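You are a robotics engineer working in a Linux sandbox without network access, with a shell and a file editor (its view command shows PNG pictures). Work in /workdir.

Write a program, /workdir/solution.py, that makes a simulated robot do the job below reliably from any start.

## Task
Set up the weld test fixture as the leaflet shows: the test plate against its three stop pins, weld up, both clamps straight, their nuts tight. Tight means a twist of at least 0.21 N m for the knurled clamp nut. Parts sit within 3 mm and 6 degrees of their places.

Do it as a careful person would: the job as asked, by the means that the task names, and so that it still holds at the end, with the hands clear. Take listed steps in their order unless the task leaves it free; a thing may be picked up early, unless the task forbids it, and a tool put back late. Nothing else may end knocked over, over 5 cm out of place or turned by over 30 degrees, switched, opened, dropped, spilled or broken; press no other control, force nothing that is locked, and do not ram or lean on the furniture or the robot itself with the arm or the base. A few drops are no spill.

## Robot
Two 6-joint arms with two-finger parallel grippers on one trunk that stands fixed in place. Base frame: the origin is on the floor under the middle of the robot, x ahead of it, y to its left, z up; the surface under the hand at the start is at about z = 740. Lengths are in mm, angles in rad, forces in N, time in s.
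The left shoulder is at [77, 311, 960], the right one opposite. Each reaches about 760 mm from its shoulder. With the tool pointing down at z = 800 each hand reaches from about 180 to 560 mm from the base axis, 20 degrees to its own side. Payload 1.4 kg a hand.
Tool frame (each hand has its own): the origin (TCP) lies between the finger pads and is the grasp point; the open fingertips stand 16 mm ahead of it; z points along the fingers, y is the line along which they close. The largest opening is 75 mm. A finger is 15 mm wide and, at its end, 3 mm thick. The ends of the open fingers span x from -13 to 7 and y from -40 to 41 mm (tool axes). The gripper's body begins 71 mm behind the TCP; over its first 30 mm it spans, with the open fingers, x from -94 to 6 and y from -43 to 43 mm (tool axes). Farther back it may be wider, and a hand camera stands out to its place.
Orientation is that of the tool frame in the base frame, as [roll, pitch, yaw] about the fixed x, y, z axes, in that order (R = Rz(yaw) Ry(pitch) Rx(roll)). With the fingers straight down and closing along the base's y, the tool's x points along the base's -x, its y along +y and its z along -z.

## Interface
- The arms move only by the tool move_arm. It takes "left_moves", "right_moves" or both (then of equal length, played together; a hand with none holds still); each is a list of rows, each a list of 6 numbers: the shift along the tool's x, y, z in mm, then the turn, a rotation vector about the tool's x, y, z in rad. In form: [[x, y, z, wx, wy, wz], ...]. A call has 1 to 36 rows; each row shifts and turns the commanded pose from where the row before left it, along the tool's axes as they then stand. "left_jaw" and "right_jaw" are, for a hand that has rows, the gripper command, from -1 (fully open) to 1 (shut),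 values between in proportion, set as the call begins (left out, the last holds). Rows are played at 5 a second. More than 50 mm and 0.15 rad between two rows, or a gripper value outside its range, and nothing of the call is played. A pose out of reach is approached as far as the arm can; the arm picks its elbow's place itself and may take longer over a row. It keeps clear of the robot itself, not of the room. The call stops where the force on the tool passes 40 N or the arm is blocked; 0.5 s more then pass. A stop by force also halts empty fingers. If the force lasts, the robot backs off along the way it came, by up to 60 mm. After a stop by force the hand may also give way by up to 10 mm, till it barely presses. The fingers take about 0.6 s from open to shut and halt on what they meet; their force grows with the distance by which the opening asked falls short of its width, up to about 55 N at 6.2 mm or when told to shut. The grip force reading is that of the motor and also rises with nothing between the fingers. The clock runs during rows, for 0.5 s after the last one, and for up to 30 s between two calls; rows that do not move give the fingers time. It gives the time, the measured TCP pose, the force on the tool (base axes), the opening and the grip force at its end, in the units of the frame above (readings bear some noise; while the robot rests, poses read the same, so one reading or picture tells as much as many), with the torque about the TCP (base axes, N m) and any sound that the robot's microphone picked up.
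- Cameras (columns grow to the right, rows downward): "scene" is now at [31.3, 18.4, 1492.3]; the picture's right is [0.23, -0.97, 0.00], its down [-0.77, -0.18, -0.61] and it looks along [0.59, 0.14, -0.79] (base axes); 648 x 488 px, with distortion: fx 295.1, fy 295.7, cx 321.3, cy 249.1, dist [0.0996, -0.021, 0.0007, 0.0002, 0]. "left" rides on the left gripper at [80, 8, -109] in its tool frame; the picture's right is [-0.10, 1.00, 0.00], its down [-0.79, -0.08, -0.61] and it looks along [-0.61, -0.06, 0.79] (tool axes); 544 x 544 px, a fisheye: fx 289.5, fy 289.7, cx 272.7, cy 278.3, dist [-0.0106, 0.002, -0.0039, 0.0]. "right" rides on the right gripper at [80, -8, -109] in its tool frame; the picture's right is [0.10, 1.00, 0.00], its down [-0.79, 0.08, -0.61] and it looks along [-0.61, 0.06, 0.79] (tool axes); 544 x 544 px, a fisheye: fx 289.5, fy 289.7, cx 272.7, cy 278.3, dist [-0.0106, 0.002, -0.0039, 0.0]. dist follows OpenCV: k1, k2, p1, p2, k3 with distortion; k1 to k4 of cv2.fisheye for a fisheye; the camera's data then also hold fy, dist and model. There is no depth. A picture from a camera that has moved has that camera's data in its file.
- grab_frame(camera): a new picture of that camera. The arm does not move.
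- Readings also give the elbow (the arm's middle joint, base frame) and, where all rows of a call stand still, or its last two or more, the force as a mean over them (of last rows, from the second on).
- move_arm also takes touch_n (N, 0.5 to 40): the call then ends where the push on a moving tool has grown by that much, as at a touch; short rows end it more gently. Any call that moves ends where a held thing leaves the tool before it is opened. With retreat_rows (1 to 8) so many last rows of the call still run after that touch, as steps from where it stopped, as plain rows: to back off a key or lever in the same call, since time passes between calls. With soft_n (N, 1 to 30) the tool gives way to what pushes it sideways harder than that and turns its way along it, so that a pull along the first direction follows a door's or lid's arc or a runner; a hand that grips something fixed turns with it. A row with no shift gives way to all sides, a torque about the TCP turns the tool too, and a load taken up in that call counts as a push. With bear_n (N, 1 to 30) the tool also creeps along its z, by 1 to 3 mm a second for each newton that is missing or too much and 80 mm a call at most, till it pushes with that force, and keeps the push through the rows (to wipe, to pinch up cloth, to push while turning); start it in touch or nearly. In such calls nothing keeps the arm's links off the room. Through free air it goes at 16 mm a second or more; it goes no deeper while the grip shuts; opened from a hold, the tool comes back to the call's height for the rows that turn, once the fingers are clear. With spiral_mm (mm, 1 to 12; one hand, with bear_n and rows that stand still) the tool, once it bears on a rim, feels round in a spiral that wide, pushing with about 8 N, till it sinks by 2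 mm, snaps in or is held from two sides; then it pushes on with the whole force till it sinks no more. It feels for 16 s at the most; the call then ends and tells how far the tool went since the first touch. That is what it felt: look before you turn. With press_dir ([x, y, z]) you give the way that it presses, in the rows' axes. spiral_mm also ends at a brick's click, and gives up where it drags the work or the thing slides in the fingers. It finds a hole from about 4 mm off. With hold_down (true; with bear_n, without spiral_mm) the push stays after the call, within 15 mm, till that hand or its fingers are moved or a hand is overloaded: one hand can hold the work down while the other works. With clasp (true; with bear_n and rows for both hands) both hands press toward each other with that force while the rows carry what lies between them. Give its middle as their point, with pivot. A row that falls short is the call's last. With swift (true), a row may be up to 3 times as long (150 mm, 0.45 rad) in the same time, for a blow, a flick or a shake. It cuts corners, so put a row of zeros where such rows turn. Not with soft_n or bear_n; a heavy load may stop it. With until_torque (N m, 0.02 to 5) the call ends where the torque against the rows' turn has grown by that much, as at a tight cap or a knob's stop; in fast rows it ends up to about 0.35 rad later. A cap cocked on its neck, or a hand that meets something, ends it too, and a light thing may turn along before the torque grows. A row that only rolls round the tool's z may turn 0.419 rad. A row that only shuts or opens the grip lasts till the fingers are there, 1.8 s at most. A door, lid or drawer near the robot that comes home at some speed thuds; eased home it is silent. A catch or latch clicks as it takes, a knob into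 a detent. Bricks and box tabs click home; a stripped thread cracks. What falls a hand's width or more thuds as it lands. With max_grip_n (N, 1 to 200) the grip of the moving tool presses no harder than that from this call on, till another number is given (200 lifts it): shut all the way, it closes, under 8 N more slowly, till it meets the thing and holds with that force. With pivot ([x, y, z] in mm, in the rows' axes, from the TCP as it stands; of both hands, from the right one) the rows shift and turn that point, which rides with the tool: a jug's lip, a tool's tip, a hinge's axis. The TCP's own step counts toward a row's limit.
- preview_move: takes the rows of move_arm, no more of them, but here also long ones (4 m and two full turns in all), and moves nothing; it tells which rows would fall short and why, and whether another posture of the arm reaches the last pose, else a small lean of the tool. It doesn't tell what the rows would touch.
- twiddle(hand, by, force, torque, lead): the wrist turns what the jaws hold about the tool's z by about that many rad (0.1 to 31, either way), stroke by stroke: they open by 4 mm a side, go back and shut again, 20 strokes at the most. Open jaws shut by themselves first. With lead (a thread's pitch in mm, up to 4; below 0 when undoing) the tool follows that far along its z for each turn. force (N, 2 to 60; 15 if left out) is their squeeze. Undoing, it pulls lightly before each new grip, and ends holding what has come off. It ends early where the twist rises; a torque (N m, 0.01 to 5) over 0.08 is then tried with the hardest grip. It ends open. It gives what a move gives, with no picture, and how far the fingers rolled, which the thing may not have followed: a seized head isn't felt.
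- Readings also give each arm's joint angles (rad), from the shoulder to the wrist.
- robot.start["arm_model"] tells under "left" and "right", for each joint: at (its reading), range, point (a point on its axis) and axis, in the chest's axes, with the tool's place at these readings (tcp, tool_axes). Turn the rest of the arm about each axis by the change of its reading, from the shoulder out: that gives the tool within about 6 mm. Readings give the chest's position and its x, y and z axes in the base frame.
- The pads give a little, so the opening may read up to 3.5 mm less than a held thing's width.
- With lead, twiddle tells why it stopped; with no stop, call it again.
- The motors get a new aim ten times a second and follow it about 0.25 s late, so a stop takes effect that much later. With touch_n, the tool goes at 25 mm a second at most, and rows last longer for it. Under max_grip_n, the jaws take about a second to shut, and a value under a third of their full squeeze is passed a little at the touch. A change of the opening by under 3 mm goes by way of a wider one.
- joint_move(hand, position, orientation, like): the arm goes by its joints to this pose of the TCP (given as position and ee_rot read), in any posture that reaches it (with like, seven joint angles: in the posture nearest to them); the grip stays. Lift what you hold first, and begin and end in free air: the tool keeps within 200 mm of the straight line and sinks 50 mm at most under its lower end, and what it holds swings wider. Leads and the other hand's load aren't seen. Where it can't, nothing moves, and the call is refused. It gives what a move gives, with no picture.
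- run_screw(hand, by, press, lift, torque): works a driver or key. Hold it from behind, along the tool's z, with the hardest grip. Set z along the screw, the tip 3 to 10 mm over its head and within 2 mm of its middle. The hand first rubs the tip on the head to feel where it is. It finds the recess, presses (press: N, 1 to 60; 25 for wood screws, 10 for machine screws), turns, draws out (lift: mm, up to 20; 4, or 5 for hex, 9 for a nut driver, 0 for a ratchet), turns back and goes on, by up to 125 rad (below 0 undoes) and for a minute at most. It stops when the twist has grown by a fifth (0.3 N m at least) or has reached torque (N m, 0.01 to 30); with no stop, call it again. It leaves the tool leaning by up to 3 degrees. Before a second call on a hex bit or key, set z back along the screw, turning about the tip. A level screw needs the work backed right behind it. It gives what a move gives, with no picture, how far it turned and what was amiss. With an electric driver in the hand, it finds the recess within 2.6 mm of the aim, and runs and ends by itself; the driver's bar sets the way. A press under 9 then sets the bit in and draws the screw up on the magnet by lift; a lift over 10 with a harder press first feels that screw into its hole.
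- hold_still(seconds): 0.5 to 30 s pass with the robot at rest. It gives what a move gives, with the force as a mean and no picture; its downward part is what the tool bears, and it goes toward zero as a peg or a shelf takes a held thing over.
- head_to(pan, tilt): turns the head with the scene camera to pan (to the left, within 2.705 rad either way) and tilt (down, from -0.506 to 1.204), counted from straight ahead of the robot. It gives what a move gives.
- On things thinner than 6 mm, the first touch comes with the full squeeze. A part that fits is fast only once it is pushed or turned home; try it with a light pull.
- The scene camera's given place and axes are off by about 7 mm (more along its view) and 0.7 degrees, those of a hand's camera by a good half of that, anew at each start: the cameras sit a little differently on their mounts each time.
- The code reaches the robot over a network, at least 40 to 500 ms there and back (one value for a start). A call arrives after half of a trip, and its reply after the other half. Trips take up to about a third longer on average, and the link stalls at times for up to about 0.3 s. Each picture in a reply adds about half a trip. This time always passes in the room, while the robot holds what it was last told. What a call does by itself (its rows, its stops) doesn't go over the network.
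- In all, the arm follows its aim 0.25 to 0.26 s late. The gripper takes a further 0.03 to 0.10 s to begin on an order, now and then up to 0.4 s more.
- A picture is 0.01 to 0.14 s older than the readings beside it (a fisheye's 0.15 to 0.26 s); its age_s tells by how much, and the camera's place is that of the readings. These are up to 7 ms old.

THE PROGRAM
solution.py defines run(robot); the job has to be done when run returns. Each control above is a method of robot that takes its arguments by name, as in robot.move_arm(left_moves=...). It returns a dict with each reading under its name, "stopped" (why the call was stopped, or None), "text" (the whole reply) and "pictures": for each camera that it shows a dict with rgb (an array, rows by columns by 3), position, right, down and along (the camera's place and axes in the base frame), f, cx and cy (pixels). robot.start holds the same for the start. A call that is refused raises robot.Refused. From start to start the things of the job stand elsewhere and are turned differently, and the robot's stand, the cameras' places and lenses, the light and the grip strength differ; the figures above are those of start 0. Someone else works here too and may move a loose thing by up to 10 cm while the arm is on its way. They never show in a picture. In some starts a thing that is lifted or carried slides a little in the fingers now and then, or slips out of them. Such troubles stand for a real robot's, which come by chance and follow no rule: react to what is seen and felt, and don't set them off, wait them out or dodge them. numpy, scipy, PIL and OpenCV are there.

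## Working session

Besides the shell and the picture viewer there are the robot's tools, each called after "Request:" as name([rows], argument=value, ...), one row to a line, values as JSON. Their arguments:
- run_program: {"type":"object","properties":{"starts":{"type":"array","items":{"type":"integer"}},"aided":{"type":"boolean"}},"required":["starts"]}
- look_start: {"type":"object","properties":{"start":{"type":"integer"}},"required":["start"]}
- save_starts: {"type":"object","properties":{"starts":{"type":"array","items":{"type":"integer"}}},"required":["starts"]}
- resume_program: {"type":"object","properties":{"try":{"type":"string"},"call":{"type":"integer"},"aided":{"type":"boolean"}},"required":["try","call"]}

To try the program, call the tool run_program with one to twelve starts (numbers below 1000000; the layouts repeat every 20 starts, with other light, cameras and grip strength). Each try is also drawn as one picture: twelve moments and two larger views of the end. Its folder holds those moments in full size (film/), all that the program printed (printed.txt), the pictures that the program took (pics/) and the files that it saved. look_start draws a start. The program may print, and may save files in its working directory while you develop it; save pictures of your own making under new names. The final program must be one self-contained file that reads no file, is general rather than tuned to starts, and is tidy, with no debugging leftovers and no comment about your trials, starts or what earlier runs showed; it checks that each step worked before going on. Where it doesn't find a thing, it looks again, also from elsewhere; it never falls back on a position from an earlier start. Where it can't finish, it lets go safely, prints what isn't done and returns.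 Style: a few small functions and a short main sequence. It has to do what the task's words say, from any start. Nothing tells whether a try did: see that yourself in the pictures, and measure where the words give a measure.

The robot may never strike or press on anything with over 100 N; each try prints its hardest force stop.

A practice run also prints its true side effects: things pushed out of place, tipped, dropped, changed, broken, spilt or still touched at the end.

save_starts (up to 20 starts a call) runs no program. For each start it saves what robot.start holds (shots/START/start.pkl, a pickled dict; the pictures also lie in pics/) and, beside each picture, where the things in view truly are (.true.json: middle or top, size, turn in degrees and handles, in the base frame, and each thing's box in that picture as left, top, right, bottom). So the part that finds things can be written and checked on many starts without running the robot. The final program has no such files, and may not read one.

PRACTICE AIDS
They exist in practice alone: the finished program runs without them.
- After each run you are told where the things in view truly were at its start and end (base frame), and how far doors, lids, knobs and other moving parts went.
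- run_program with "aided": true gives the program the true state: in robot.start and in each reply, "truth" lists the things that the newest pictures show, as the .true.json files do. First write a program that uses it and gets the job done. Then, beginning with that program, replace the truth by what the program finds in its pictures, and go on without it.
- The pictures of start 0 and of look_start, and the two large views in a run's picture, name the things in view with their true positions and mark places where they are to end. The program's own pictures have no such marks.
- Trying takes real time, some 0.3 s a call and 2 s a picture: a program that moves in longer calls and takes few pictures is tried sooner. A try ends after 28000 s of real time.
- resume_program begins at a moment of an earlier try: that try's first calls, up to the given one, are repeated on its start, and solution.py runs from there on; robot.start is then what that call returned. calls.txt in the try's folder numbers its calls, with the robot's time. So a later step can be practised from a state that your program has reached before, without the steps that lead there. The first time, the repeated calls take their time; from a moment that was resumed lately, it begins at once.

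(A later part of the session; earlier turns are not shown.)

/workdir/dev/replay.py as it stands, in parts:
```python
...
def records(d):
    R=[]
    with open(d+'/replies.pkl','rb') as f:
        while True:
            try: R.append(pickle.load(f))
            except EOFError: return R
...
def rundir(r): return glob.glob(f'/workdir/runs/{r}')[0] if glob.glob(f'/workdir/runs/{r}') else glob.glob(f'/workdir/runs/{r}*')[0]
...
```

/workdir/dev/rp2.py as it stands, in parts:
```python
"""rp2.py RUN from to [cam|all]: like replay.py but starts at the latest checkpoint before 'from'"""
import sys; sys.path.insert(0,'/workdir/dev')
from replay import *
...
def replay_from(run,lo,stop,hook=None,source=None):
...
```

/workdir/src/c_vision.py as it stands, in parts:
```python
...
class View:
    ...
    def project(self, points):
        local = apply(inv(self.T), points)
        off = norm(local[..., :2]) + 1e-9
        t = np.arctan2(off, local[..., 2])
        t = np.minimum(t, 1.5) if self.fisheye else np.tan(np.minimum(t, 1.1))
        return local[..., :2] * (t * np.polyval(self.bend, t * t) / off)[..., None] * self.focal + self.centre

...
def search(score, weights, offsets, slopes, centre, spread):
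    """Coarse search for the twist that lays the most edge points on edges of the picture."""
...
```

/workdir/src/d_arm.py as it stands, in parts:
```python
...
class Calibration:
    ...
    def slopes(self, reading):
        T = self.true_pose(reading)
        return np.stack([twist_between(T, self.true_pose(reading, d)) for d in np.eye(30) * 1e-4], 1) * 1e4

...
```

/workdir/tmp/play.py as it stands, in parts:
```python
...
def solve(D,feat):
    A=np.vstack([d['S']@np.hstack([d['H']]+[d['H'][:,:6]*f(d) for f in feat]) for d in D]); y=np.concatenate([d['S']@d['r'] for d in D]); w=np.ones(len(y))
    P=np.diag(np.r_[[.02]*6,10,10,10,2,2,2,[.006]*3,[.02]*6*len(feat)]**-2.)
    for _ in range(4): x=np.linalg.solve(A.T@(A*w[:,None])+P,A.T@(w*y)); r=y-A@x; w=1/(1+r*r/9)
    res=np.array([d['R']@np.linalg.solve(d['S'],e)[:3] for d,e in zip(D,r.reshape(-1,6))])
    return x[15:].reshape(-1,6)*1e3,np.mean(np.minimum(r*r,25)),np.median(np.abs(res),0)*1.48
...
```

```bash
cd /workdir && python3 - <<'EOF'
import sys,glob; sys.path.insert(0,'dev')
from replay import *
import re
for d in ['021_start94','021_start99','024_start105','024_start110']:
    d='runs/'+d; R=records(d); log=open(d+'/log.txt').read().split('\n'); last=-9
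    for i,(n,k,r) in enumerate(R):
        if n=='move_arm' and isinstance(r,dict):
            for s in ('left','right'):
                if s+'_moves' in k and r[s+'_joint angles'][3]<.45:
                    prev=[l for l in log if l and l.split()[0].isdigit() and int(l.split()[0])<=i][-1]
                    print(d[5:],i,s,r[s+'_joint angles'][3],r[s+'_position'],r[s+'_ft_force'],'|',prev[:80])
EOF
sed -n 75,141p src/h_planning.py
```

```text
021_start94 332 left 0.354 [649.7, 226.6, 761.9] [6.9, 0.3, -4.0] | 331   travel left [660.9 232.1 777.7] top 822 merit 4.0
021_start94 335 left 0.36 [651.3, 226.8, 764.0] [7.1, -0.1, -2.3] | 334 TROUBLE the plate is not where it was ['do_step', 'set_plate', 'bring', 'gri
021_start94 336 left 0.309 [651.2, 228.0, 800.2] [4.1, -0.5, -3.0] | 336   travel left [260. 460. 990.] top 990 merit 8.0
021_start94 349 left 0.412 [643.7, 236.4, 807.1] [9.2, 1.7, -1.8] | 348   travel left [647.7 237.6 819.4] top 866 merit 8.0
021_start94 352 left 0.417 [646.8, 236.5, 809.8] [8.3, 0.4, -1.4] | 351 TROUBLE the plate is not where it was ['do_step', 'set_plate', 'bring', 'gri
021_start94 353 left 0.333 [643.5, 236.4, 846.2] [5.6, -0.7, -1.1] | 353   travel left [260. 460. 990.] top 990 merit 8.0
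021_start94 365 left 0.269 [660.2, 235.4, 774.7] [-1.9, 0.4, 2.8] | 364   travel left [652.6 240.2 776.7] top 820 merit 4.0
021_start94 368 left 0.262 [656.4, 234.0, 773.4] [-1.5, 1.8, 2.3] | 367 TROUBLE the plate is not where it was ['do_step', 'set_plate', 'bring', 'gri
021_start94 369 left 0.286 [645.4, 235.0, 801.7] [2.9, -0.9, -3.1] | 369   travel left [260. 460. 990.] top 990 merit 8.0
021_start99 513 right 0.372 [602.1, -189.0, 824.3] [-5.1, 0.3, 1.2] | 512   travel right [ 601.6 -187.1  822.2] top 894 merit 4.3
021_start99 516 right 0.424 [604.4, -185.1, 776.8] [-6.1, -0.1, 1.0] | 515   travel right [ 603.5 -186.   773.2] top 822 merit 1.1
021_start99 519 right 0.391 [604.4, -184.4, 763.3] [-6.4, -0.3, 1.0] | 518   refit clamp 0.96/64 [-0.6  0.1  0.3 -0.  -0.  -0.1] [ 603.  -178.2  739.8]
021_start99 520 right 0.332 [606.7, -185.0, 760.7] [2.4, 0.2, -0.6] | 518   refit clamp 0.96/64 [-0.6  0.1  0.3 -0.  -0.  -0.1] [ 603.  -178.2  739.8]
021_start99 521 right 0.396 [603.6, -184.9, 758.3] [6.1, -1.1, 0.0] | 518   refit clamp 0.96/64 [-0.6  0.1  0.3 -0.  -0.  -0.1] [ 603.  -178.2  739.8]
021_start99 522 right 0.33 [605.9, -186.9, 759.9] [-1.5, -0.1, 1.5] | 522   at grasp [ 0.2 -0.1  0.9  0.2 -0.2 -0.1] [-1.5 -0.1  1.5]
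021_start99 523 right 0.328 [606.9, -187.6, 760.2] [-1.8, 0.4, 0.5] | 523   closed [ 1.2 -0.8  1.2  0.4 -0.4 -0.1] [-1.8  0.4  0.5] 21.1
021_start99 524 right 0.318 [604.9, -187.9, 776.4] [1.9, 0.7, -4.0] | 524   travel right [619.5 -34.9 856.4] top 880 merit 4.0
021_start99 833 right 0.321 [673.7, -211.2, 848.7] [-3.2, -1.1, 0.8] | 832   travel right [ 677.2 -210.3  841.3] top 880 merit 4.0
021_start99 836 right 0.304 [677.1, -207.4, 826.5] [-4.0, -0.9, 3.2] | 835   refit shield 0.78/41 [ 0.5  0.4  0.   0.2 -1.5  0.1] [ 705.8 -267.5  747.2
021_start99 837 right 0.295 [676.2, -206.9, 822.6] [-1.5, -0.1, 1.0] | 835   refit shield 0.78/41 [ 0.5  0.4  0.   0.2 -1.5  0.1] [ 705.8 -267.5  747.2
021_start99 838 right 0.309 [675.6, -205.3, 820.2] [-3.4, -1.2, 2.6] | 838   at grasp [-0.  -0.9  0.2  0.1 -0.2 -0.2] [-3.4 -1.2  2.6]
021_start99 839 right 0.346 [677.3, -204.7, 820.8] [-2.3, -0.4, 0.4] | 839   closed [ 1.6  0.9  0.7  0.3 -1.1 -0.3] [-2.3 -0.4  0.4] 2.2
024_start105 294 left 0.431 [569.7, -4.1, 796.2] [3.3, -3.6, -0.4] | 293   measure post 1.5 0 0 0.90/24 [ 0.1  0.   2.1  1.  -1.7  0. ]
024_start105 299 left 0.347 [574.2, -6.7, 793.0] [-1.2, 1.3, 2.4] | 299   rub 10.3 [0. 0.] [ 2.5 -0.1 12.6 -0.2 -1.   0.2] [-1.2  1.3  2.4]
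024_start105 300 left 0.316 [573.6, -8.9, 793.6] [3.4, -3.0, 1.5] | 300   rub 10.3 [-2.   0.1] [ 3.3  0.1 13.2  0.1 -2.   0.6] [ 3.4 -3.   1.5]
024_start105 301 left 0.41 [570.5, -8.1, 793.0] [-4.0, 5.4, 1.4] | 301   rub 10.3 [-4.  0.] [ 0.2 -0.2 12.5  0.1 -1.5  0.4] [-4.   5.4  1.4]
024_start105 303 left 0.38 [573.8, -6.6, 783.2] [2.8, -4.4, -0.5] | 303   rub 4 [0. 0.] [ 2.7 -0.6  2.7 -0.6 -1.1  0.2] [ 2.8 -4.4 -0.5]
024_start105 304 left 0.304 [572.5, -4.9, 780.1] [1.8, -0.8, -0.1] | 303   rub 4 [0. 0.] [ 2.7 -0.6  2.7 -0.6 -1.1  0.2] [ 2.8 -4.4 -0.5]
024_start105 305 left 0.344 [571.3, -5.2, 815.7] [3.9, -3.2, -2.9] | 303   rub 4 [0. 0.] [ 2.7 -0.6  2.7 -0.6 -1.1  0.2] [ 2.8 -4.4 -0.5]
024_start105 310 left 0.267 [571.4, -7.7, 851.8] [-0.9, 0.9, 3.0] | 309   plan post left take 0.2 on 0.5 direct 0.8 from [422 245 773] h-22 t51 to [
024_start105 311 left 0.269 [569.3, -5.5, 847.2] [-1.9, 1.6, 2.2] | 311   travel left [414.5 247.4 851.1] top 887 merit 4.0
024_start110 241 right 0.435 [548.6, 239.1, 826.1] [-6.8, -8.2, 1.8] | 240   travel right [574.7 230.  807.1] top 850 merit 4.0
024_start110 244 right 0.312 [549.7, 237.1, 798.8] [1.6, 2.5, -3.2] | 243   refit post 0.92/47 [ 0.5  0.3 -0.   0.   0.  -0. ] [586.4 234.9 760.8]
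024_start110 245 right 0.368 [549.2, 236.4, 794.6] [3.0, 4.4, -2.1] | 243   refit post 0.92/47 [ 0.5  0.3 -0.   0.   0.  -0. ] [586.4 234.9 760.8]
024_start110 246 right 0.346 [550.4, 238.1, 799.7] [-1.8, -2.7, 1.2] | 243   refit post 0.92/47 [ 0.5  0.3 -0.   0.   0.  -0. ] [586.4 234.9 760.8]
024_start110 247 right 0.36 [548.1, 237.2, 794.4] [2.2, 3.4, -2.8] | 247   at grasp [-2.1 -1.9 -2.4 -0.2  0.3 -0. ] [ 2.2  3.4 -2.8]
024_start110 248 right 0.351 [548.3, 239.2, 796.8] [3.1, 4.2, -0.5] | 248   closed [-1.9  0.2 -0.1 -0.  -0.1  0.2] [ 3.1  4.2 -0.5] 16.6
024_start110 249 right 0.398 [546.4, 236.8, 809.6] [4.5, 6.2, -3.4] | 249   travel right [ 582.9 -114.4  805.7] top 882 merit 4.0
        return np.array([effort(cell, arm, poses[:, None] @ tools, opening, things) for arm in cell.arms])

    put = efforts(goals, WIDTH[part.kind] + 7) + np.reshape(dislike, (-1, 1))
    ends, onward = goals, put
    if (take.min(1) + put.min(1)).min() > 6:
        stops = stopovers(part, things)
        ends, via = np.concatenate([goals, *stops]), efforts(np.concatenate(stops), open_width(part))
        if part.kind in PEGS:
            via[:, :stops.shape[1]] = np.inf  # a peg does not stand on its shank
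        for _ in range(3):
            rest = (via + own + onward.min(1)[:, None]).min((0, 2)).reshape(stops.shape[:2]) + 2
            if part.kind in ROUND:
                rest[::2] = rest[::2].min(1, keepdims=True)
            onward = np.concatenate([put, via + rest.reshape(-1, 1)], 1)
    total = take.min(1) + onward.min(1)
    arm, hold = np.unravel_index(total.argmin(), total.shape)
    start, end = take[arm, :, hold].argmin(), onward[arm, :, hold].argmin()
    #D note("  plan", part.kind, cell.arms[arm].side, "take %.1f on %.1f" % (take[arm, start, hold], onward[arm, end, hold]), "direct %.1f" % (take.min(1) + put.min(1)).min(), "from", ht(starts[start] @ tools[hold]), "to", ht(ends[end] @ tools[hold]), end < len(goals))
    if total.min() > 2 * HARD:
        raise Trouble(f"no grip brings the {part.kind} to its place")
    return cell.arms[arm], tools[hold], starts[start], ends[end], end < len(goals)


def worth(arm, T, points, things, other_eye):
    """How well the hand's camera sees the points from a tool pose: from near by, unhidden, and across another view."""
    camera = T @ arm.mount
    eye, sight = camera[:3, 3], points - camera[:3, 3]
    seen = (cast(eye, unit(sight), things + [arm.body(T)])[0] > norm(sight) - 1) & (unit(sight) @ camera[:3, 2] > .66)
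    across = 1 if other_eye is None else norm(np.cross(unit(points.mean(0) - other_eye), unit(sight.mean(0))))
    return seen.mean() * min(across, .85) / max(norm(sight.mean(0)), 190)


def look_closely(cell, points, other_eye=None):
    """A picture of some points on the bench or fixture, from an easy pose of either hand."""
    back, heading, tilt = grid((0, 50, 110, 180), np.arange(-90, 91, 18) * DEG, np.arange(5, 66, 15) * DEG)
    x, y, _ = points.mean(0)
    tools = pinching(np.c_[x - back * np.cos(heading), y - back * np.sin(heading), 855 + 0 * back], heading, tilt)
    cost = np.array([effort(cell, arm, tools, 75, cell.things) + back / 100 for arm in cell.arms]).ravel()
    choices = [(cell.arms[i // len(tools)], tools[i % len(tools)], cost[i]) for i in np.argsort(cost)[:70] if cost[i] < 8]
    if not choices:
        raise Trouble("a part lies out of reach")
    arm, tool, _ = max(choices, key=lambda c: worth(*c[:2], points, cell.things, other_eye) / (15 + c[2]))
    cell.travel(arm, tool, 75)
    return cell.look(arm)


def patch_of(point, radius):
    return at_height(circle(radius, *point[:2], 12), point[2] + 6)


def watch(cell, worker, part):
    """Brings the other hand's camera to where it sees the part across the worker's own line of sight."""
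    helper, points, things = worker.other, apply(part.T, part.outline()), cell.without(part)
    target, hands = points.mean(0), [worker.body(raised(worker.T, h)) for h in (0, -50, 50)]
    bearing, dip, distance, turn, tilt = grid(np.arange(16, 101, 14) * -helper.sign * DEG, (.4, .7), (220, 270, 330, 420),
                                              (0, .4 * helper.sign), (1.15, 1.35))
    tools = aimed(target - aimed((0, 0, 0), bearing, np.pi / 2 - dip)[:, :3, 2] * distance[:, None], bearing + turn, tilt - dip)
    tools = np.concatenate([[helper.T], tools @ pose(p=-helper.mount[:3, 3])])
    fine = (helper.calibration.joints_for(tools)[1] > .03) & (cell.clearance(helper, tools, 75, things + hands).min(1) > 15)
    eye = (worker.T @ worker.mount)[:3, 3]
    ranked = sorted(np.flatnonzero(fine), key=lambda i: -(1 if i else 1.25) * worth(helper, tools[i], points, things + hands[:1], eye))
    #D note("  watch", ranked[:3], fine.sum())
    for i in itertools.takewhile(bool, ranked[:20]):  # those that are better than staying
        with contextlib.suppress(Trouble):
            return cell.travel(helper, tools[i], 75, make_way=False)
```

```bash
cd /workdir && grep -n "STEP clamp" runs/024_start101/log.txt; awk '$1>=440 && $1<=700' runs/024_start101/log.txt | grep -vE "look|travel|watch" | awk '/rub/{c++; if(c>4 && c%8) next} !/rub/{c=0} {print}' | cut -c1-170 | sed -E 's/ +/ /g' | tail -90 | head -75
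```

```text
374:405 STEP clamp [ 0. 78. 26.]
726:779 STEP clamp [  0. -78.  26.]
440 rub 38.3 [-6.1 4.6] [ 0.3 -0.3 40.1 -1.6 -1.4 0.1] [-5.9 1.5 3.5]
441 rub 38.3 [-5.8 3.2] [ 0.4 -0.7 40.1 -1.5 -1.4 0.1] [3.9 0.7 5.9]
442 rub 38.3 [-5.7 2.2] [ 0.4 -0.8 40.2 -1.4 -1.4 0.1] [5.5 0.8 6.9]
443 rub 38.3 [-5.5 4.2] [ 0.1 -1.1 40.1 -1.4 -1.4 0.1] [-0.8 0.7 4. ]
447 rub 38.3 [-7. 3.9] [-0. -0. 40.2 -1.6 -1.6 0.2] [ 5.6 -0.6 6.2]
455 rub 38.3 [-7. 5.] [-0. 0.2 40.1 -1.6 -1.6 0.1] [ 4.2 -0.2 5. ]
463 rub 38.3 [1.4 6.1] [ 1.3 0.7 40.1 -1.4 -0.1 -0.1] [-12.5 0.6 3.1]
474 measure clamp 0.7 0 0 0.53/55 [-0. 0. 0.1 0.4 -0. -0. ]
474 hover [-1. -1. 44.9 -0.2 -0.2 -0.1] [-3.4 0.9 -2. ]
475 rub 38.3 [0. 0.] [ 0.5 -1.7 39.8 -0.7 -0.3 -0.2] [-6.7 2.4 5.7]
476 rub 38.3 [-0.5 1.7] [ 0.6 -0.5 40.1 -0.8 -0.4 -0. ] [ 7.3 -0.6 7.3]
477 rub 38.3 [-1. 2.2] [ 0.4 -0.8 40.2 -0.9 -0.6 -0.1] [ 9. -0.8 6.9]
478 rub 38.3 [0.3 3.1] [ 0.6 0.1 40. -0.9 -0.4 -0. ] [-10.3 1.8 3. ]
482 rub 38.3 [-1.6 4.8] [ 1. 0.8 40.6 -1.1 -0.7 0. ] [ 9.9 -1.2 6.8]
490 rub 38.3 [-5.2 3. ] [ 0.2 0.2 40.3 -1. -1.2 0.1] [ 7.1 -0.3 7. ]
498 rub 38.3 [-4.9 7. ] [ 0.4 1.1 40.3 -1.6 -1.2 -0. ] [ 7.3 -1.2 6.2]
506 rub 38.3 [1.3 3.4] [ 1. 0.3 40.2 -0.9 -0.2 -0.1] [-7.4 0.8 2.9]
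517 measure clamp 0.7 0 0 0.53/55 [ 0. -0.1 0.2 -0. -0. -0. ]
517 hover [-0.7 -1.7 45.6 -0.8 -0.6 -0.1] [-6.6 1.5 -2.3]
518 rub 38.3 [0. 0.] [-0.4 -1. 40.8 -0.3 -0.2 -0.1] [ 7.8 -1. 8.4]
519 rub 38.3 [0.4 1. ] [-0.7 -1.1 40.4 -0.5 -0.2 -0.4] [-4.4 0.6 5.7]
520 rub 38.3 [1.1 2.1] [-0.5 -0.5 40.2 -0.6 -0.1 -0.4] [-5.9 0.5 4.5]
521 rub 38.3 [1.6 2.6] [-0.4 -0.2 40. -0.7 0. -0.2] [-10.5 1.6 3.9]
525 rub 38.3 [4.8 3. ] [ 0.7 0.4 40.7 -0.9 0.9 -0.1] [ 3.9 -0.9 5.5]
533 rub 38.3 [3.3 5.2] [ 0.5 0.7 40.1 -1.2 0.3 -0.4] [-7.8 0. 4.8]
541 rub 38.3 [1.4 7. ] [ 0.8 1.2 40.5 -1.8 -0. -0.3] [ 6.5 -2.6 6.9]
549 rub 38.3 [1.6 2.2] [ 0.6 -0.2 40.2 -0.7 -0. -0.4] [-9.3 1.3 3.3]
561 measure clamp 0.7 0 0 0.54/57 [-0.1 -0. 0.1 0.1 -0. -0. ]
561 hover [-0.7 -1.1 45.3 -0.1 -0.3 -0.4] [-5.9 1.3 -1.8]
562 rub 38.3 [0. 0.] [ 0.2 -2.2 40.3 -0.8 -0.1 -0.3] [ 6.9 -0.5 8.7]
563 rub 38.3 [-0.2 2. ] [ 0.3 -0.5 40.5 -0.9 -0.2 -0.2] [ 6.3 -1.4 7.7]
564 rub 38.3 [-0.5 2.5] [ 0.4 -0.8 40.5 -1. -0.4 -0.2] [ 8.1 -0.2 8.1]
565 rub 38.3 [0.9 3.3] [ 0.6 -0.1 40.3 -1. -0. -0.2] [-8.1 0.6 4.7]
569 rub 38.3 [-0.7 5. ] [ 0.9 0.4 40.6 -1.3 -0.3 -0.1] [ 5.5 -0.9 6. ]
577 rub 38.3 [-4.1 3.6] [ 0.5 -0.2 40.7 -1.2 -1. -0. ] [ 7.1 -0.2 7.4]
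585 rub 38.3 [-4.7 7. ] [ 0.6 1.9 41. -1.5 -1.1 0. ] [10.4 -0.6 5.3]
593 rub 38.3 [1.6 3.4] [ 1. 0.5 40.4 -0.9 -0. -0.3] [-5.9 -1.2 5. ]
604 measure clamp 0.7 0 0 0.55/57 [ 0. -0.1 -0. 0. -0. -0. ]
604 hover [-1.2 -1.4 44.9 -0.6 -0.2 -0.1] [ 1.7 -0.1 -1.2]
605 rub 38.3 [0. 0.] [-0.7 -2.1 40.4 -0.9 -0. -0.3] [ 8.1 -0.6 9.3]
606 rub 38.3 [0.7 2. ] [-0.4 -0.2 40.3 -0.9 -0. -0.2] [-7.1 1.3 3.9]
607 rub 38.3 [1.1 2.2] [-0.2 -0.2 40.7 -0.9 -0.1 -0.1] [ 4.8 -1.5 7.4]
608 rub 38.3 [3.1 2.4] [-0.1 -0.4 40.7 -0.9 0.3 -0.2] [-7.6 0.7 3.8]
612 rub 38.3 [2.2 4.4] [ 0.5 0.6 40.5 -1.3 0.3 -0.4] [ 7.6 -2.8 7.5]
620 rub 38.3 [-0.4 3.3] [ 0.3 -0.3 40.5 -1.3 -0.4 -0.1] [ 7.3 0.6 10. ]
628 rub 38.3 [-1. 7.] [ 0.5 0.8 40.3 -1.8 -0.5 -0.3] [ 6.3 -0.4 8. ]
636 rub 38.3 [2.5 4.9] [ 0.8 0.5 40.4 -1.3 0.2 -0.3] [-7.3 0. 3.7]
643 TROUBLE the clamp does not go in ['do_step', 'set_clamp', 'mate']
647 set down [ 1.4 -1.5 0.7 -0.5 -0.2 -0.2] [-3.6 2.3 4. ]
652 presence [('shield', '0.46'), ('rack', '0.57'), ('clamp', '0.46'), ('nut', '0.47'), ('nut', '0.43'), ('washer', '0.41'), ('washer', '0.23')]
656 find clamp [('0.82', array([361., 79.])), ('0.82', array([361., 79.]))]
667 pin down clamp 1.16 [363. 77.9 746.6] [ 1. 0.2 100. ]
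667 FOUND [361.8 78.8 740.6] [ 1. 0.2 100. ]
667 plan clamp left take 1.0 on 2.3 direct 3.3 from [358 82 747] h145 t18 to [566 171 794] h-90 t18 True
673 refit clamp 0.83/71 [-0.2 -0.7 -1.5 -0.9 -0.6 0.3] [361.5 78. 739.1]
676 refit clamp 0.82/72 [ 0.5 -0.3 -0.7 -0.8 -0.5 0. ] [362. 77.8 738.5]
679 at grasp [ 0.3 -0.1 2.3 -0. -0.3 0. ] [-0.3 0.3 3.2]
680 closed [ 0.7 0.9 2. 0.4 -0.1 -0.4] [-2.3 3.5 4. ] 21.5
687 measure clamp 1.5 0 0 0.58/61 [-1.2 -1.9 2.5 -0.9 0.2 -0.2]
692 measure clamp 0.7 0 0 0.60/62 [-0. -0.2 0.2 -0.2 0. -0.1]
692 hover [-1.3 -0.5 44. -0.4 0.2 -0.2] [-5.8 -0.5 -1.5]
693 rub 38.3 [0. 0.] [-0.4 -2.8 40.5 -1.1 -0.1 -0.2] [-5. 2.1 6.2]
694 rub 38.3 [0.4 2. ] [-0.3 -2.3 40.5 -1.4 -0.1 -0.2] [-4.1 -0.4 4.4]
695 rub 38.3 [0.7 4. ] [ 0. -1. 40.2 -1.5 -0. 0. ] [-11. 0. 4.9]
696 rub 38.3 [0.7 5. ] [ 0.1 -0.7 40.4 -1.6 -0. 0. ] [-6.5 -1.3 3.6]
700 rub 38.3 [3. 6.1] [ 0.8 -0.2 40.6 -1.9 0.5 -0.2] [3.4 0.5 5.2]
```

```bash
cd /workdir && export OMP_NUM_THREADS=1 OPENBLAS_NUM_THREADS=1; awk '$1>=405 && $1<=440' runs/024_start101/log.txt | grep -vE "travel|watch" | cut -c1-170 | sed -E 's/ +/ /g'; awk '$1>=700 && $1<=780' runs/024_start101/log.txt | grep -vE "travel|watch" | cut -c1-170 | sed -E 's/ +/ /g' | tail -42; rm -f tmp/a.png; python3 dev/rp2.py 024_start101 603 604
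```

```text
405 look right 0.85/194 [ 0. 0.2 -0. -0. -0.1 -0. ]
405 refit plate 0.74/134 [ 0.8 -0.1 0. 0. -0. -0.8] [567.3 98.3 776. ]
405 refit plate 0.74/134 [ 0.8 -0.4 0. 0. -0. -0.8] [567.3 98.3 776. ]
405 refit plate 0.74/134 [ 1. 0.3 0. 0. -0. 1.8] [567.3 98.3 776. ]
405 gaps [-0.1 -0.8 0.1] [ 0.8 -0.1 0. 0. -0. -0.8]
405 RESULT plate [ 0.8 -0.1 0. 0. -0. -0.8]
405 CHECKPOINT plate
405 STEP clamp [ 0. 78. 26.]
405 plan clamp left take 2.1 on 2.9 direct 4.9 from [457 -9 744] h-103 t3 to [566 173 792] h90 t3 True
410 look left 0.51/82 [-1.1 0. -0.8 -0.1 -0. -0. ]
410 refit clamp 0.81/71 [ 0. 0.1 -1. -0. 0. -0.8] [456.7 -11.9 739. ]
413 look left 0.58/67 [ 0.1 0.2 0.1 0. -0. -0. ]
413 refit clamp 0.90/99 [-0.3 -0. 0.1 -0. 0. 0.1] [456.4 -11.9 739.1]
416 at grasp [-0.4 0.3 0.8 -0.4 -0.3 -0.3] [ 5.5 -4.9 -1.1]
417 closed [-0. -0.1 2.4 -0.4 -0.3 -0.2] [-4.2 3.7 0.2] 21.5
424 look right 0.87/219 [-0.1 0.8 -0.1 0. 0. 0. ]
425 look left 0.88/209 [-1.3 1.2 -0.4 0.2 0.1 0. ]
425 measure clamp 1.5 0 0 0.58/61 [-0.2 -2. 0.9 0.6 -0. -0. ]
428 look right 0.82/204 [-0. 0.1 -0. -0. 0. 0. ]
429 look left 0.89/210 [-0.2 -0.9 0.3 0. -0. -0.1]
429 measure clamp 0.7 0 0 0.56/59 [ 0.1 0.2 0. 0.2 -0. -0. ]
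429 hover [ 0.5 -1.5 46.1 -0. -0.4 -0.1] [-6.3 0.5 -2.3]
430 rub 38.3 [0. 0.] [ 0.8 -1.6 40.2 -0.4 -0.2 -0.2] [ 5.5 -0.4 7.3]
431 rub 38.3 [-0.8 1.6] [ 0.9 -1.4 40.2 -0.9 -0.5 -0. ] [ 8.5 -1.1 7.4]
432 rub 38.3 [-1.6 3. ] [ 0.9 -1. 40. -1. -0.5 -0. ] [ 5. -1.4 7.8]
433 rub 38.3 [-2.5 4. ] [ 0.8 -0.5 40.2 -1.2 -0.9 0.1] [ 5.5 -1.4 6.4]
434 rub 38.3 [-1.6 4.5] [ 0.7 0.2 40.2 -1.3 -0.8 -0. ] [-6.2 -0.4 2.6]
435 rub 38.3 [-0.5 4.3] [ 1.3 0.3 40.2 -1.2 -0.4 0.1] [-8.6 1. 2.4]
436 rub 38.3 [0. 4.] [ 1.4 0.3 40.2 -1.2 -0.4 0.1] [-8.3 0.4 2.7]
437 rub 38.3 [-2. 4.8] [ 1.2 0.1 40.2 -1.3 -0.7 0. ] [ 6. -0.4 6.4]
438 rub 38.3 [-4. 5.7] [ 0.8 0.2 40.8 -1.4 -1. -0. ] [ 9.7 -2.5 4.6]
439 rub 38.3 [-6. 6.6] [ 0.7 0.9 40.4 -1.6 -1.4 0.2] [ 6.2 -1.8 5.2]
440 rub 38.3 [-6.1 4.6] [ 0.3 -0.3 40.1 -1.6 -1.4 0.1] [-5.9 1.5 3.5]
741 rub 38.3 [1.5 5.2] [-0.1 -0.3 40.8 -1.8 0.3 0. ] [-6.5 -0.2 4.1]
742 rub 38.3 [3.4 5.5] [ 0.2 0.2 40.8 -1.8 0.5 0. ] [-7.5 0.3 4. ]
743 rub 38.3 [5. 5.3] [ 0.7 0.5 40.6 -1.7 0.9 0. ] [-11.9 0.3 4.9]
744 rub 38.3 [6. 4.8] [ 1.3 -0.1 40.7 -1.8 0.8 0.1] [-6.7 0.9 4.4]
745 rub 38.3 [4. 5.9] [ 1.1 -0.3 40.9 -2.2 0.7 -0.1] [5.2 0.6 5.7]
746 rub 38.3 [2. 7.] [ 1.2 0.4 41.2 -2.5 0.1 -0.1] [ 8.5 -0.2 4.9]
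747 rub 38.3 [0. 7.] [ 1.1 0.3 40.7 -2.5 -0.3 0. ] [5.8 0. 5.1]
748 rub 38.3 [-0.5 5. ] [ 1. -0.3 40.8 -2.4 -0.4 0.1] [4.9 0.8 4.6]
749 rub 38.3 [-0.9 3.6] [ 0.9 -0.7 40.6 -2.5 -0.4 0.1] [7.6 1.4 4.8]
750 rub 38.3 [-1.3 2.6] [ 0.5 -0.8 40.4 -1.9 -0.7 -0. ] [-3.7 1.4 4.3]
751 rub 38.3 [-1.2 4.6] [ 0.6 -1. 40.7 -1.9 -0.5 -0.1] [-6.9 0.6 2.8]
752 rub 38.3 [-1.3 6.6] [ 1.1 0.5 40.9 -2. -0.4 -0. ] [ 6.2 -1. 5.2]
753 rub 38.3 [-1.8 7. ] [ 0.8 0.2 40.7 -2.4 -0.5 0. ] [ 5.1 -0.1 4.7]
754 rub 38.3 [-3.8 5.7] [ 0.6 -0.3 40.9 -2.3 -1. 0.1] [7.4 1.5 5.2]
755 rub 38.3 [-5.8 4.9] [ 0. -0.8 40.9 -2.2 -1.2 0.1] [6.6 0.4 3.1]
756 rub 38.3 [-7. 4.7] [-0.3 -0.9 41.2 -2. -1.7 0.2] [9.1 0.3 3.6]
757 rub 38.3 [-5. 5.6] [-0.3 -0.1 40.3 -1.9 -1.1 0.2] [-6. 0.5 3.2]
758 rub 38.3 [-3. 5.7] [ 0.2 0.4 40.4 -1.9 -0.9 0.2] [-5. -0.6 3.5]
759 rub 38.3 [-1. 5.3] [ 0.8 0.4 40.5 -1.9 -0.5 0.2] [-7.1 0.3 3.3]
760 rub 38.3 [-2.5 7. ] [ 0.4 0.6 40.7 -2. -0.6 0.1] [ 2.7 -0.7 4. ]
761 rub 38.3 [-3.5 7. ] [ 0.2 0.5 40.7 -2.1 -0.7 0.1] [ 5.3 -0.4 4.6]
762 rub 38.3 [-4.4 7. ] [ 0.1 0.5 40.8 -2.1 -0.9 0. ] [ 5.8 -0.1 4.6]
763 rub 38.3 [-6.4 5.2] [-0.4 -0.4 40.9 -2.1 -1.5 0.3] [8.1 0.7 3.7]
764 rub 38.3 [-7. 4.4] [-0.8 -0.8 40.7 -2. -1.7 0.3] [5.9 2.7 5. ]
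765 rub 38.3 [-7. 3.9] [-0.9 -0.7 40.6 -1.9 -1.6 0.3] [-4. 0.6 2.7]
766 rub 38.3 [-5. 2.3] [-0.3 -1.4 40.3 -1.6 -1.2 0.2] [-6. 2.6 3.8]
767 rub 38.3 [-3. 1.4] [-0. -2. 40.2 -1.3 -0.8 0.2] [-6.7 2.6 3.9]
768 rub 38.3 [-1.1 1. ] [-0.1 -2.5 40.4 -1.3 -0.5 0.1] [-6.4 2.8 5. ]
769 rub 38.3 [0.9 3. ] [ 0.3 -1.4 40.3 -1.6 0. -0.1] [-7.2 0. 4. ]
770 rub 38.3 [2.4 5. ] [ 0.6 -0.2 40.1 -1.8 0.1 -0.1] [-7.3 -0.8 3.9]
771 rub 38.3 [3.6 7. ] [ 2. 2.8 39.5 -1.5 0.2 -0.1] [-9.9 -1.5 0.7]
772 rub 38.3 [1.6 5.5] [ 1.9 2.9 33.6 -0.7 0. 0.2] [ 6.9 -0.4 -1.5]
773 rub 4 [0. 0.] [ 1.4 -0.2 0.1 0.1 -0.3 0.2] [0.4 0.6 3.5]
778 look left 0.89/260 [-0.4 -0.2 -0.1 0. -0.1 0. ]
779 look right 0.85/238 [-0. -0. -0. -0. 0. -0.]
779 refit clamp 0.75/103 [-0.6 -0.3 0. -0. 0. 0.4] [565.7 176.2 788. ]
779 refit clamp 0.75/103 [-0.6 -0.3 0. -0. 0. 0.4] [565.7 176.2 788. ]
779 clamp [-0.6 -0.3 0. -0. 0. 0.4]
779 RESULT clamp [-0.6 -0.3 0. -0. 0. 0.4]
779 CHECKPOINT clamp
779 STEP clamp [ 0. -78. 26.]
779 plan clamp left take 0.7 on 1.9 direct 2.6 from [389 -35 744] h-79 t36 to [567 21 792] h-82 t36 True
```

View /workdir/tmp/a.png

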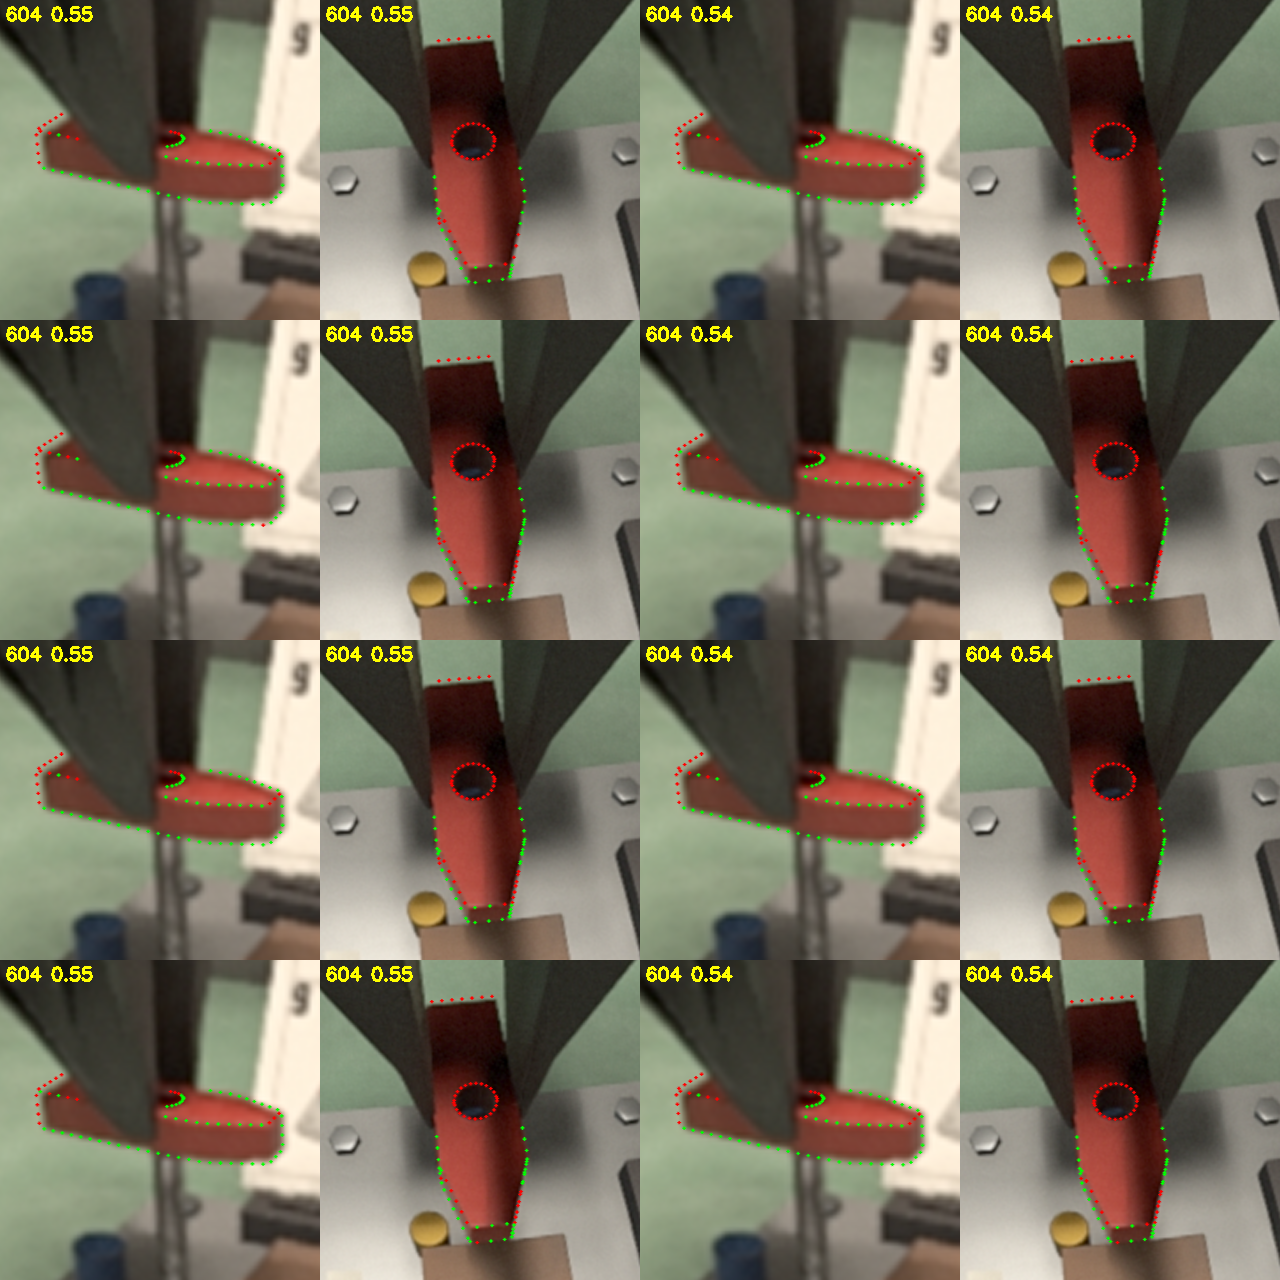

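```bash
cd /workdir && export OMP_NUM_THREADS=1 OPENBLAS_NUM_THREADS=1; sed -n 129,163p src/b_models.py; python3 - <<'EOF'
import glob,re,collections
st=collections.defaultdict(list)
for d in sorted(glob.glob('runs/02[014]*')):
    kind=None; h=0; r=0; last=None
    for l in open(d+'/log.txt'):
        if 'STEP' in l: kind=l.split()[2]; h=r=0
        if ' hover' in l: h+=1
        if ' rub' in l:
            if re.search(r'rub 4 ',l):
                if r: st[kind].append((h,r,last)); 
                r=0;h=0
            else: r+=1; last=[float(x) for x in re.findall(r'\[([^]]*)\]',l)[1].split()[:2]]
for k,v in st.items():
    print(k,len(v),collections.Counter(h for h,r,_ in v),'rubs>3:',[(h,r,l) for h,r,l in v if r>3])
EOF
```

```text
ROUND = (*PEGS, "washer", "nut")
WIDTH = dict(button=18., pin=14., post=18., plate=50., clamp=22., washer=22.3, nut=32., shield=3.)
HOLES = dict(button=[(-9, -40), (12, 0), (-9, 40)], pin=[(32.3, -26), (32.3, 26), (-19, 62.3)],
             post=[(0, -106), (0, 106)])
STUD_Y, STUD_TOP = 78., 66.
THREAD_TOP, PITCH = 54.6, 1.5  # where a nut's underside is when its thread takes
SLOT_X, RAIL_TOP = 70.6, 13.
RACK_HOLES = [(x, y) for y in (-25, 25) for x in (-63, -21, 21, 63)]


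def bore(z, paint, radius=5.1, x=0., y=0.):
    return patch(circle(radius, x, y, 12), z, paint)


SHAPES = dict(
    fixture=([prism(rectangle(-70, 90, -130, 130), -21.6, 0, "base"),
              prism(rectangle(61.45, 79.6, -83.7, 83.7), 0, RAIL_TOP, "black"),
              *(lathe([(4.95, 0), (4.95, STUD_TOP - 1), (4, STUD_TOP)], "stud", y, 12) for y in (-STUD_Y, STUD_Y))],
             [*(bore(0, "hole", 5.05, *hole) for holes in HOLES.values() for hole in holes),
              patch(rectangle(-62, -47.85, -55.1, 55.1), .62, "label"),
              patch(rectangle(SLOT_X - 1.9, SLOT_X + 1.9, -75.5, 75.5), RAIL_TOP, "slot")]),
    rack=([prism(rectangle(-85, 85, -47, 47), -BLOCK, 0, "wood")], [bore(0, "bore", 5.1, *h) for h in RACK_HOLES]),
    stand=([prism(rectangle(-86, 86, -22, 22), -BLOCK, 0, "wood")], []),
    plate=([prism(rectangle(-55, 55, -25, 25), 0, 12, "rust"),
            Solid([at_height(rectangle(-5.5, 5.5, -25, 25), 12), at_height(rectangle(-2, 2, -23, 23), 15)], "weld")], []),
    clamp=([prism([(-38, -11), (18, -11), (35, -5.2), (35, 5.2), (18, 11), (-38, 11)], 0, 12, "red")],
           [bore(z, "redbore", 5.7) for z in (0, 12)]),
    washer=([prism(circle(11.15), 0, 8, "steel")], [bore(z, "hole", 5.7) for z in (0, 8)]),
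    nut=([lathe([(15.4, 6), (16.2, 6.8), (16.2, 19.2), (15.4, 20)], "black"), lathe([(9.3, 0), (10, .7), (10, 6)], "black")],
         [bore(z, "slot", 5.4) for z in (0, 20)]),
    shield=([prism(rectangle(-75, 75, -1.5, 1.5), 0, 75, "yellow")], [patch(rectangle(-75, 75, -1.5, 1.5), RAIL_TOP + .3, "yellow")]),
    leaflet=([Solid([at_height(rectangle(x, x + 2, -210, 210), z) for x, z in ((0, 0), (140, 265))], "paper")], []),
    trunk=([prism(rectangle(-200, 180, -460, 460), 800, 895, "hand")], []),
    button=peg(9, 14, "black"), pin=peg(7, 23, "brass"), post=peg(9, 26, "blue"))

button 73 Counter({1: 73}) rubs>3: [(1, 5, [0.7, 0.7]), (1, 4, [0.5, 0.3]), (1, 10, [-1.2, -0.6]), (1, 11, [-0.9, -0.1]), (1, 6, [0.2, -0.6])]
pin 72 Counter({1: 72}) rubs>3: [(1, 17, [-2.0, -0.4]), (1, 6, [0.0, 0.8]), (1, 12, [-0.6, -0.5]), (1, 4, [-0.4, -0.3])]
post 48 Counter({1: 45, 2: 2, 3: 1}) rubs>3: [(2, 39, [-0.3, 0.2]), (3, 79, [-0.4, -0.8]), (1, 19, [-1.6, -0.2]), (1, 4, [-0.2, -0.5]), (2, 39, [-0.2, 0.0])]
clamp 48 Counter({1: 44, 2: 2, 7: 1, 5: 1}) rubs>3: [(1, 5, [-0.9, 1.6]), (1, 10, [2.7, 3.8]), (2, 40, [-2.3, -0.5]), (1, 7, [-1.0, 1.9]), (2, 40, [-1.0, 0.0]), (7, 266, [1.9, 2.9]), (5, 184, [2.6, 2.2]), (1, 9, [-1.3, 1.8]), (1, 12, [-1.5, -0.2]), (1, 4, [1.8, -0.6])]
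washer 52 Counter({1: 51, 2: 1}) rubs>3: [(1, 7, [1.1, -1.0]), (2, 40, [2.9, 0.3]), (1, 4, [0.9, -0.2]), (1, 5, [0.9, -0.9])]
nut 48 Counter({1: 48}) rubs>3: []
```

```bash
cd /workdir && export OMP_NUM_THREADS=1 OPENBLAS_NUM_THREADS=1; cat > tmp/s5.py <<'EOF'
import sys; sys.path.insert(0,'/workdir/dev')
from rp2 import *
import re
for run in sys.argv[1:]:
    d=rundir(run); log=open(d+'/log.txt').read()
    a=[int(m) for m in re.findall(r'(\d+) STEP clamp',log)][0]; b=[int(m) for m in re.findall(r'(\d+) STEP washer',log)][0]
    rows=[]
    def hook(g):
        apply,inv,norm=g['apply'],g['inv'],g['norm']
        def fitted(fit,views,bodies,cam):
            if cam or bodies[0].kind!='clamp' or len(views)<2 or not hasattr(fit,'sets') or fit.share<.5: return
            T=bodies[0].T; A=[];y=[];W=[]
            for e in fit.sets:
                if not len(e.points): continue
                e=g['Edges'](e.view,bodies,[],5) if 0 else e
                L=apply(inv(T),e.points); col=np.argmax(e.score*np.exp(-.5*(e.offsets/3)**2),1); w=e.weights*e.score[np.arange(len(L)),col]
                def slope(dv): return np.sum((e.view.project(e.points+(dv@T[:3,:3].T)*.01)-e.pixels)*e.normals,1)*100
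                hole=norm(L[:,:2])<7; X=np.array([1.,0,0]); Y=np.array([0,1.,0])
                cols=[e.slopes(T)[:,1:]]
                cols+=[slope(np.outer(L[:,0]<-37.5,X))[:,None],slope(np.outer(np.clip((L[:,0]-18)/17,0,1),X))[:,None],slope(np.outer(hole,X))[:,None],
                       slope(np.outer((np.abs(L[:,1])>4.9)*~hole*np.sign(L[:,1]),Y))[:,None],slope(L*(1,1,0)/5.7*hole[:,None])[:,None]]
                A.append(np.hstack(cols)); y.append(e.offsets[col]); W.append(w)
            A=np.vstack(A);y=np.concatenate(y);W=np.concatenate(W); w=W
            for _ in range(5):
                x=np.linalg.solve(A.T@(A*w[:,None])+np.diag([.1,.1,100,100,100,.05,.05,.05,.1,.1]),A.T@(w*y)); w=W/(1+((y-A@x)/1.)**2)
            rows.append(x[5:])
        g['fitted']=fitted
    replay_from(run,a+1,min(b,a+130),hook)
    rows=np.array(rows); print(run,len(rows),'heel-hole %.2f nose-hole %.2f len %.2f halfwidth %.2f holer %.2f'%(np.median(rows[:,0]-rows[:,2]),np.median(rows[:,1]-rows[:,2]),np.median(rows[:,1]-rows[:,0]),np.median(rows[:,3]),np.median(rows[:,4])),flush=True)
EOF
(timeout 570 python3 tmp/s5.py 024_start10{0,1,2,3,4,5} > tmp/s2a.out 2>&1 &); timeout 570 python3 tmp/s5.py 024_start10{6,7,8,9} 024_start11{0,1}; sleep 20; cat tmp/s2a.out
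```

```text
024_start106 10 heel-hole 0.43 nose-hole -0.47 len -0.69 halfwidth -0.14 holer -0.34
Trying again: the clamp is not where it was.
024_start107 18 heel-hole 0.47 nose-hole -0.21 len -0.62 halfwidth -0.20 holer -0.32
024_start108 8 heel-hole 0.41 nose-hole -0.36 len -0.71 halfwidth -0.07 holer -0.19
024_start109 11 heel-hole 0.38 nose-hole -0.17 len -0.38 halfwidth -0.30 holer -0.09
024_start110 12 heel-hole -0.31 nose-hole -0.41 len -0.27 halfwidth -0.23 holer -0.03
024_start111 12 heel-hole -0.02 nose-hole -0.37 len -0.41 halfwidth -0.23 holer -0.10
Trying again: the clamp is not where it was.
Trying again: the clamp is not where it was.
024_start100 14 heel-hole -0.14 nose-hole -0.82 len -0.68 halfwidth -0.25 holer -0.38
024_start101 43 heel-hole 1.33 nose-hole -0.14 len -1.49 halfwidth -0.08 holer -0.64
024_start102 16 heel-hole 0.01 nose-hole -0.31 len -0.41 halfwidth -0.31 holer -0.22
024_start103 20 heel-hole 0.63 nose-hole -0.15 len -0.78 halfwidth -0.15 holer -0.24
024_start104 10 heel-hole 0.47 nose-hole -0.29 len -0.69 halfwidth -0.09 holer -0.20
024_start105 4 heel-hole 0.78 nose-hole -0.53 len -1.13 halfwidth -0.14 holer -0.22
```

```bash
cd /workdir && python3 - <<'EOF'
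import glob,re,collections
seen=set(); n=0; reached=0
for d in sorted(glob.glob('runs/0*')):
    try: log=open(d+'/log.txt').read(); sol=open(d+'/solution.py').read()
    except Exception: continue
    inj='INJECT' in log or 'DROP' in log
    kind=None; out=[]; grips=0
    for l in log.split('\n'):
        if ' STEP' in l: kind=l.split()[2]
        if ' closed' in l: grips+=1
        if 'left the tool' in l: out.append('%s#%d@%s'%(kind,grips,re.search(r'row (\d+)',l)[1]))
    n+=1; reached+='STEP shield' in log
    if out: print(d[5:],'INJ' if inj else '',' '.join(out),'grips',grips)
print(n,reached)
EOF
cat dev/drop.py
```

```text
010_start4  post#8@8 nut#18@15 nut#19@20 shield#20@8 grips 20
010_start5  button#2@12 button#5@3 grips 5
011_start12 INJ post#14@11 grips 14
012_start30  nut#17@9 grips 19
012_start37  nut#15@8 grips 17
020_start61  nut#16@9 grips 18
020_start65  clamp#13@10 nut#18@5 grips 20
021_start88  clamp#12@24 grips 19
021_start90  nut#20@7 grips 22
021_start92  nut#17@5 grips 19
021_start95  nut#16@17 grips 18
021_start98  nut#14@18 grips 17
021_start99  clamp#11@7 grips 19
022_start60  shield#1@14 grips 1
024_start100  clamp#11@7 clamp#14@8 grips 24
024_start103  nut#16@8 grips 19
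024_start105  post#7@8 plate#11@36 grips 19
123 92
# practice only: lets go of carried parts now and then
import sys as _sys
DROP = dict(button=.45, pin=.35, post=.4, plate=.6, clamp=.5, washer=.5, nut=.5, shield=.5)
def inject(robot, name, k):
    if name != 'move_arm': return
    f, names, arm = _sys._getframe(), [], None
    while f:
        names.append(f.f_code.co_name)
        if names[-1] == 'play': arm = f.f_locals['self']
        f = f.f_back
    if 'follow' not in names or not arm.held or 'put_aside' in names: return
    rng = _D.setdefault('rng', np.random.default_rng(int(abs(sum(robot.start['left_position']) + sum(robot.start['right_ft_force'])) * 100)))
    first = id(arm.held) not in _D.setdefault('carried', set()); _D['carried'].add(id(arm.held))
    if rng.random() > DROP[arm.held.kind] * first: return
    key, jaw = arm.side + '_moves', arm.side + '_jaw'; rows = k[key]; i = int(rng.integers(1, max(len(rows) - 2, 2)))
    robot.move_arm(**{key: rows[:i]})
    r0 = robot.move_arm(**{key: rows[i:i + 3], jaw: float(np.clip(1 - (arm.opening + 6) / 37.5, -1, 1))})
    reply = robot.move_arm(**{key: [STILL] * 4, jaw: 1.})
    _D['n'] += 2; note('INJECT', arm.held.kind, i, len(rows), reply[arm.side + '_position'], reply[arm.side + '_grip_width'])
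    return dict(reply, stopped='injected', extra=2)
```

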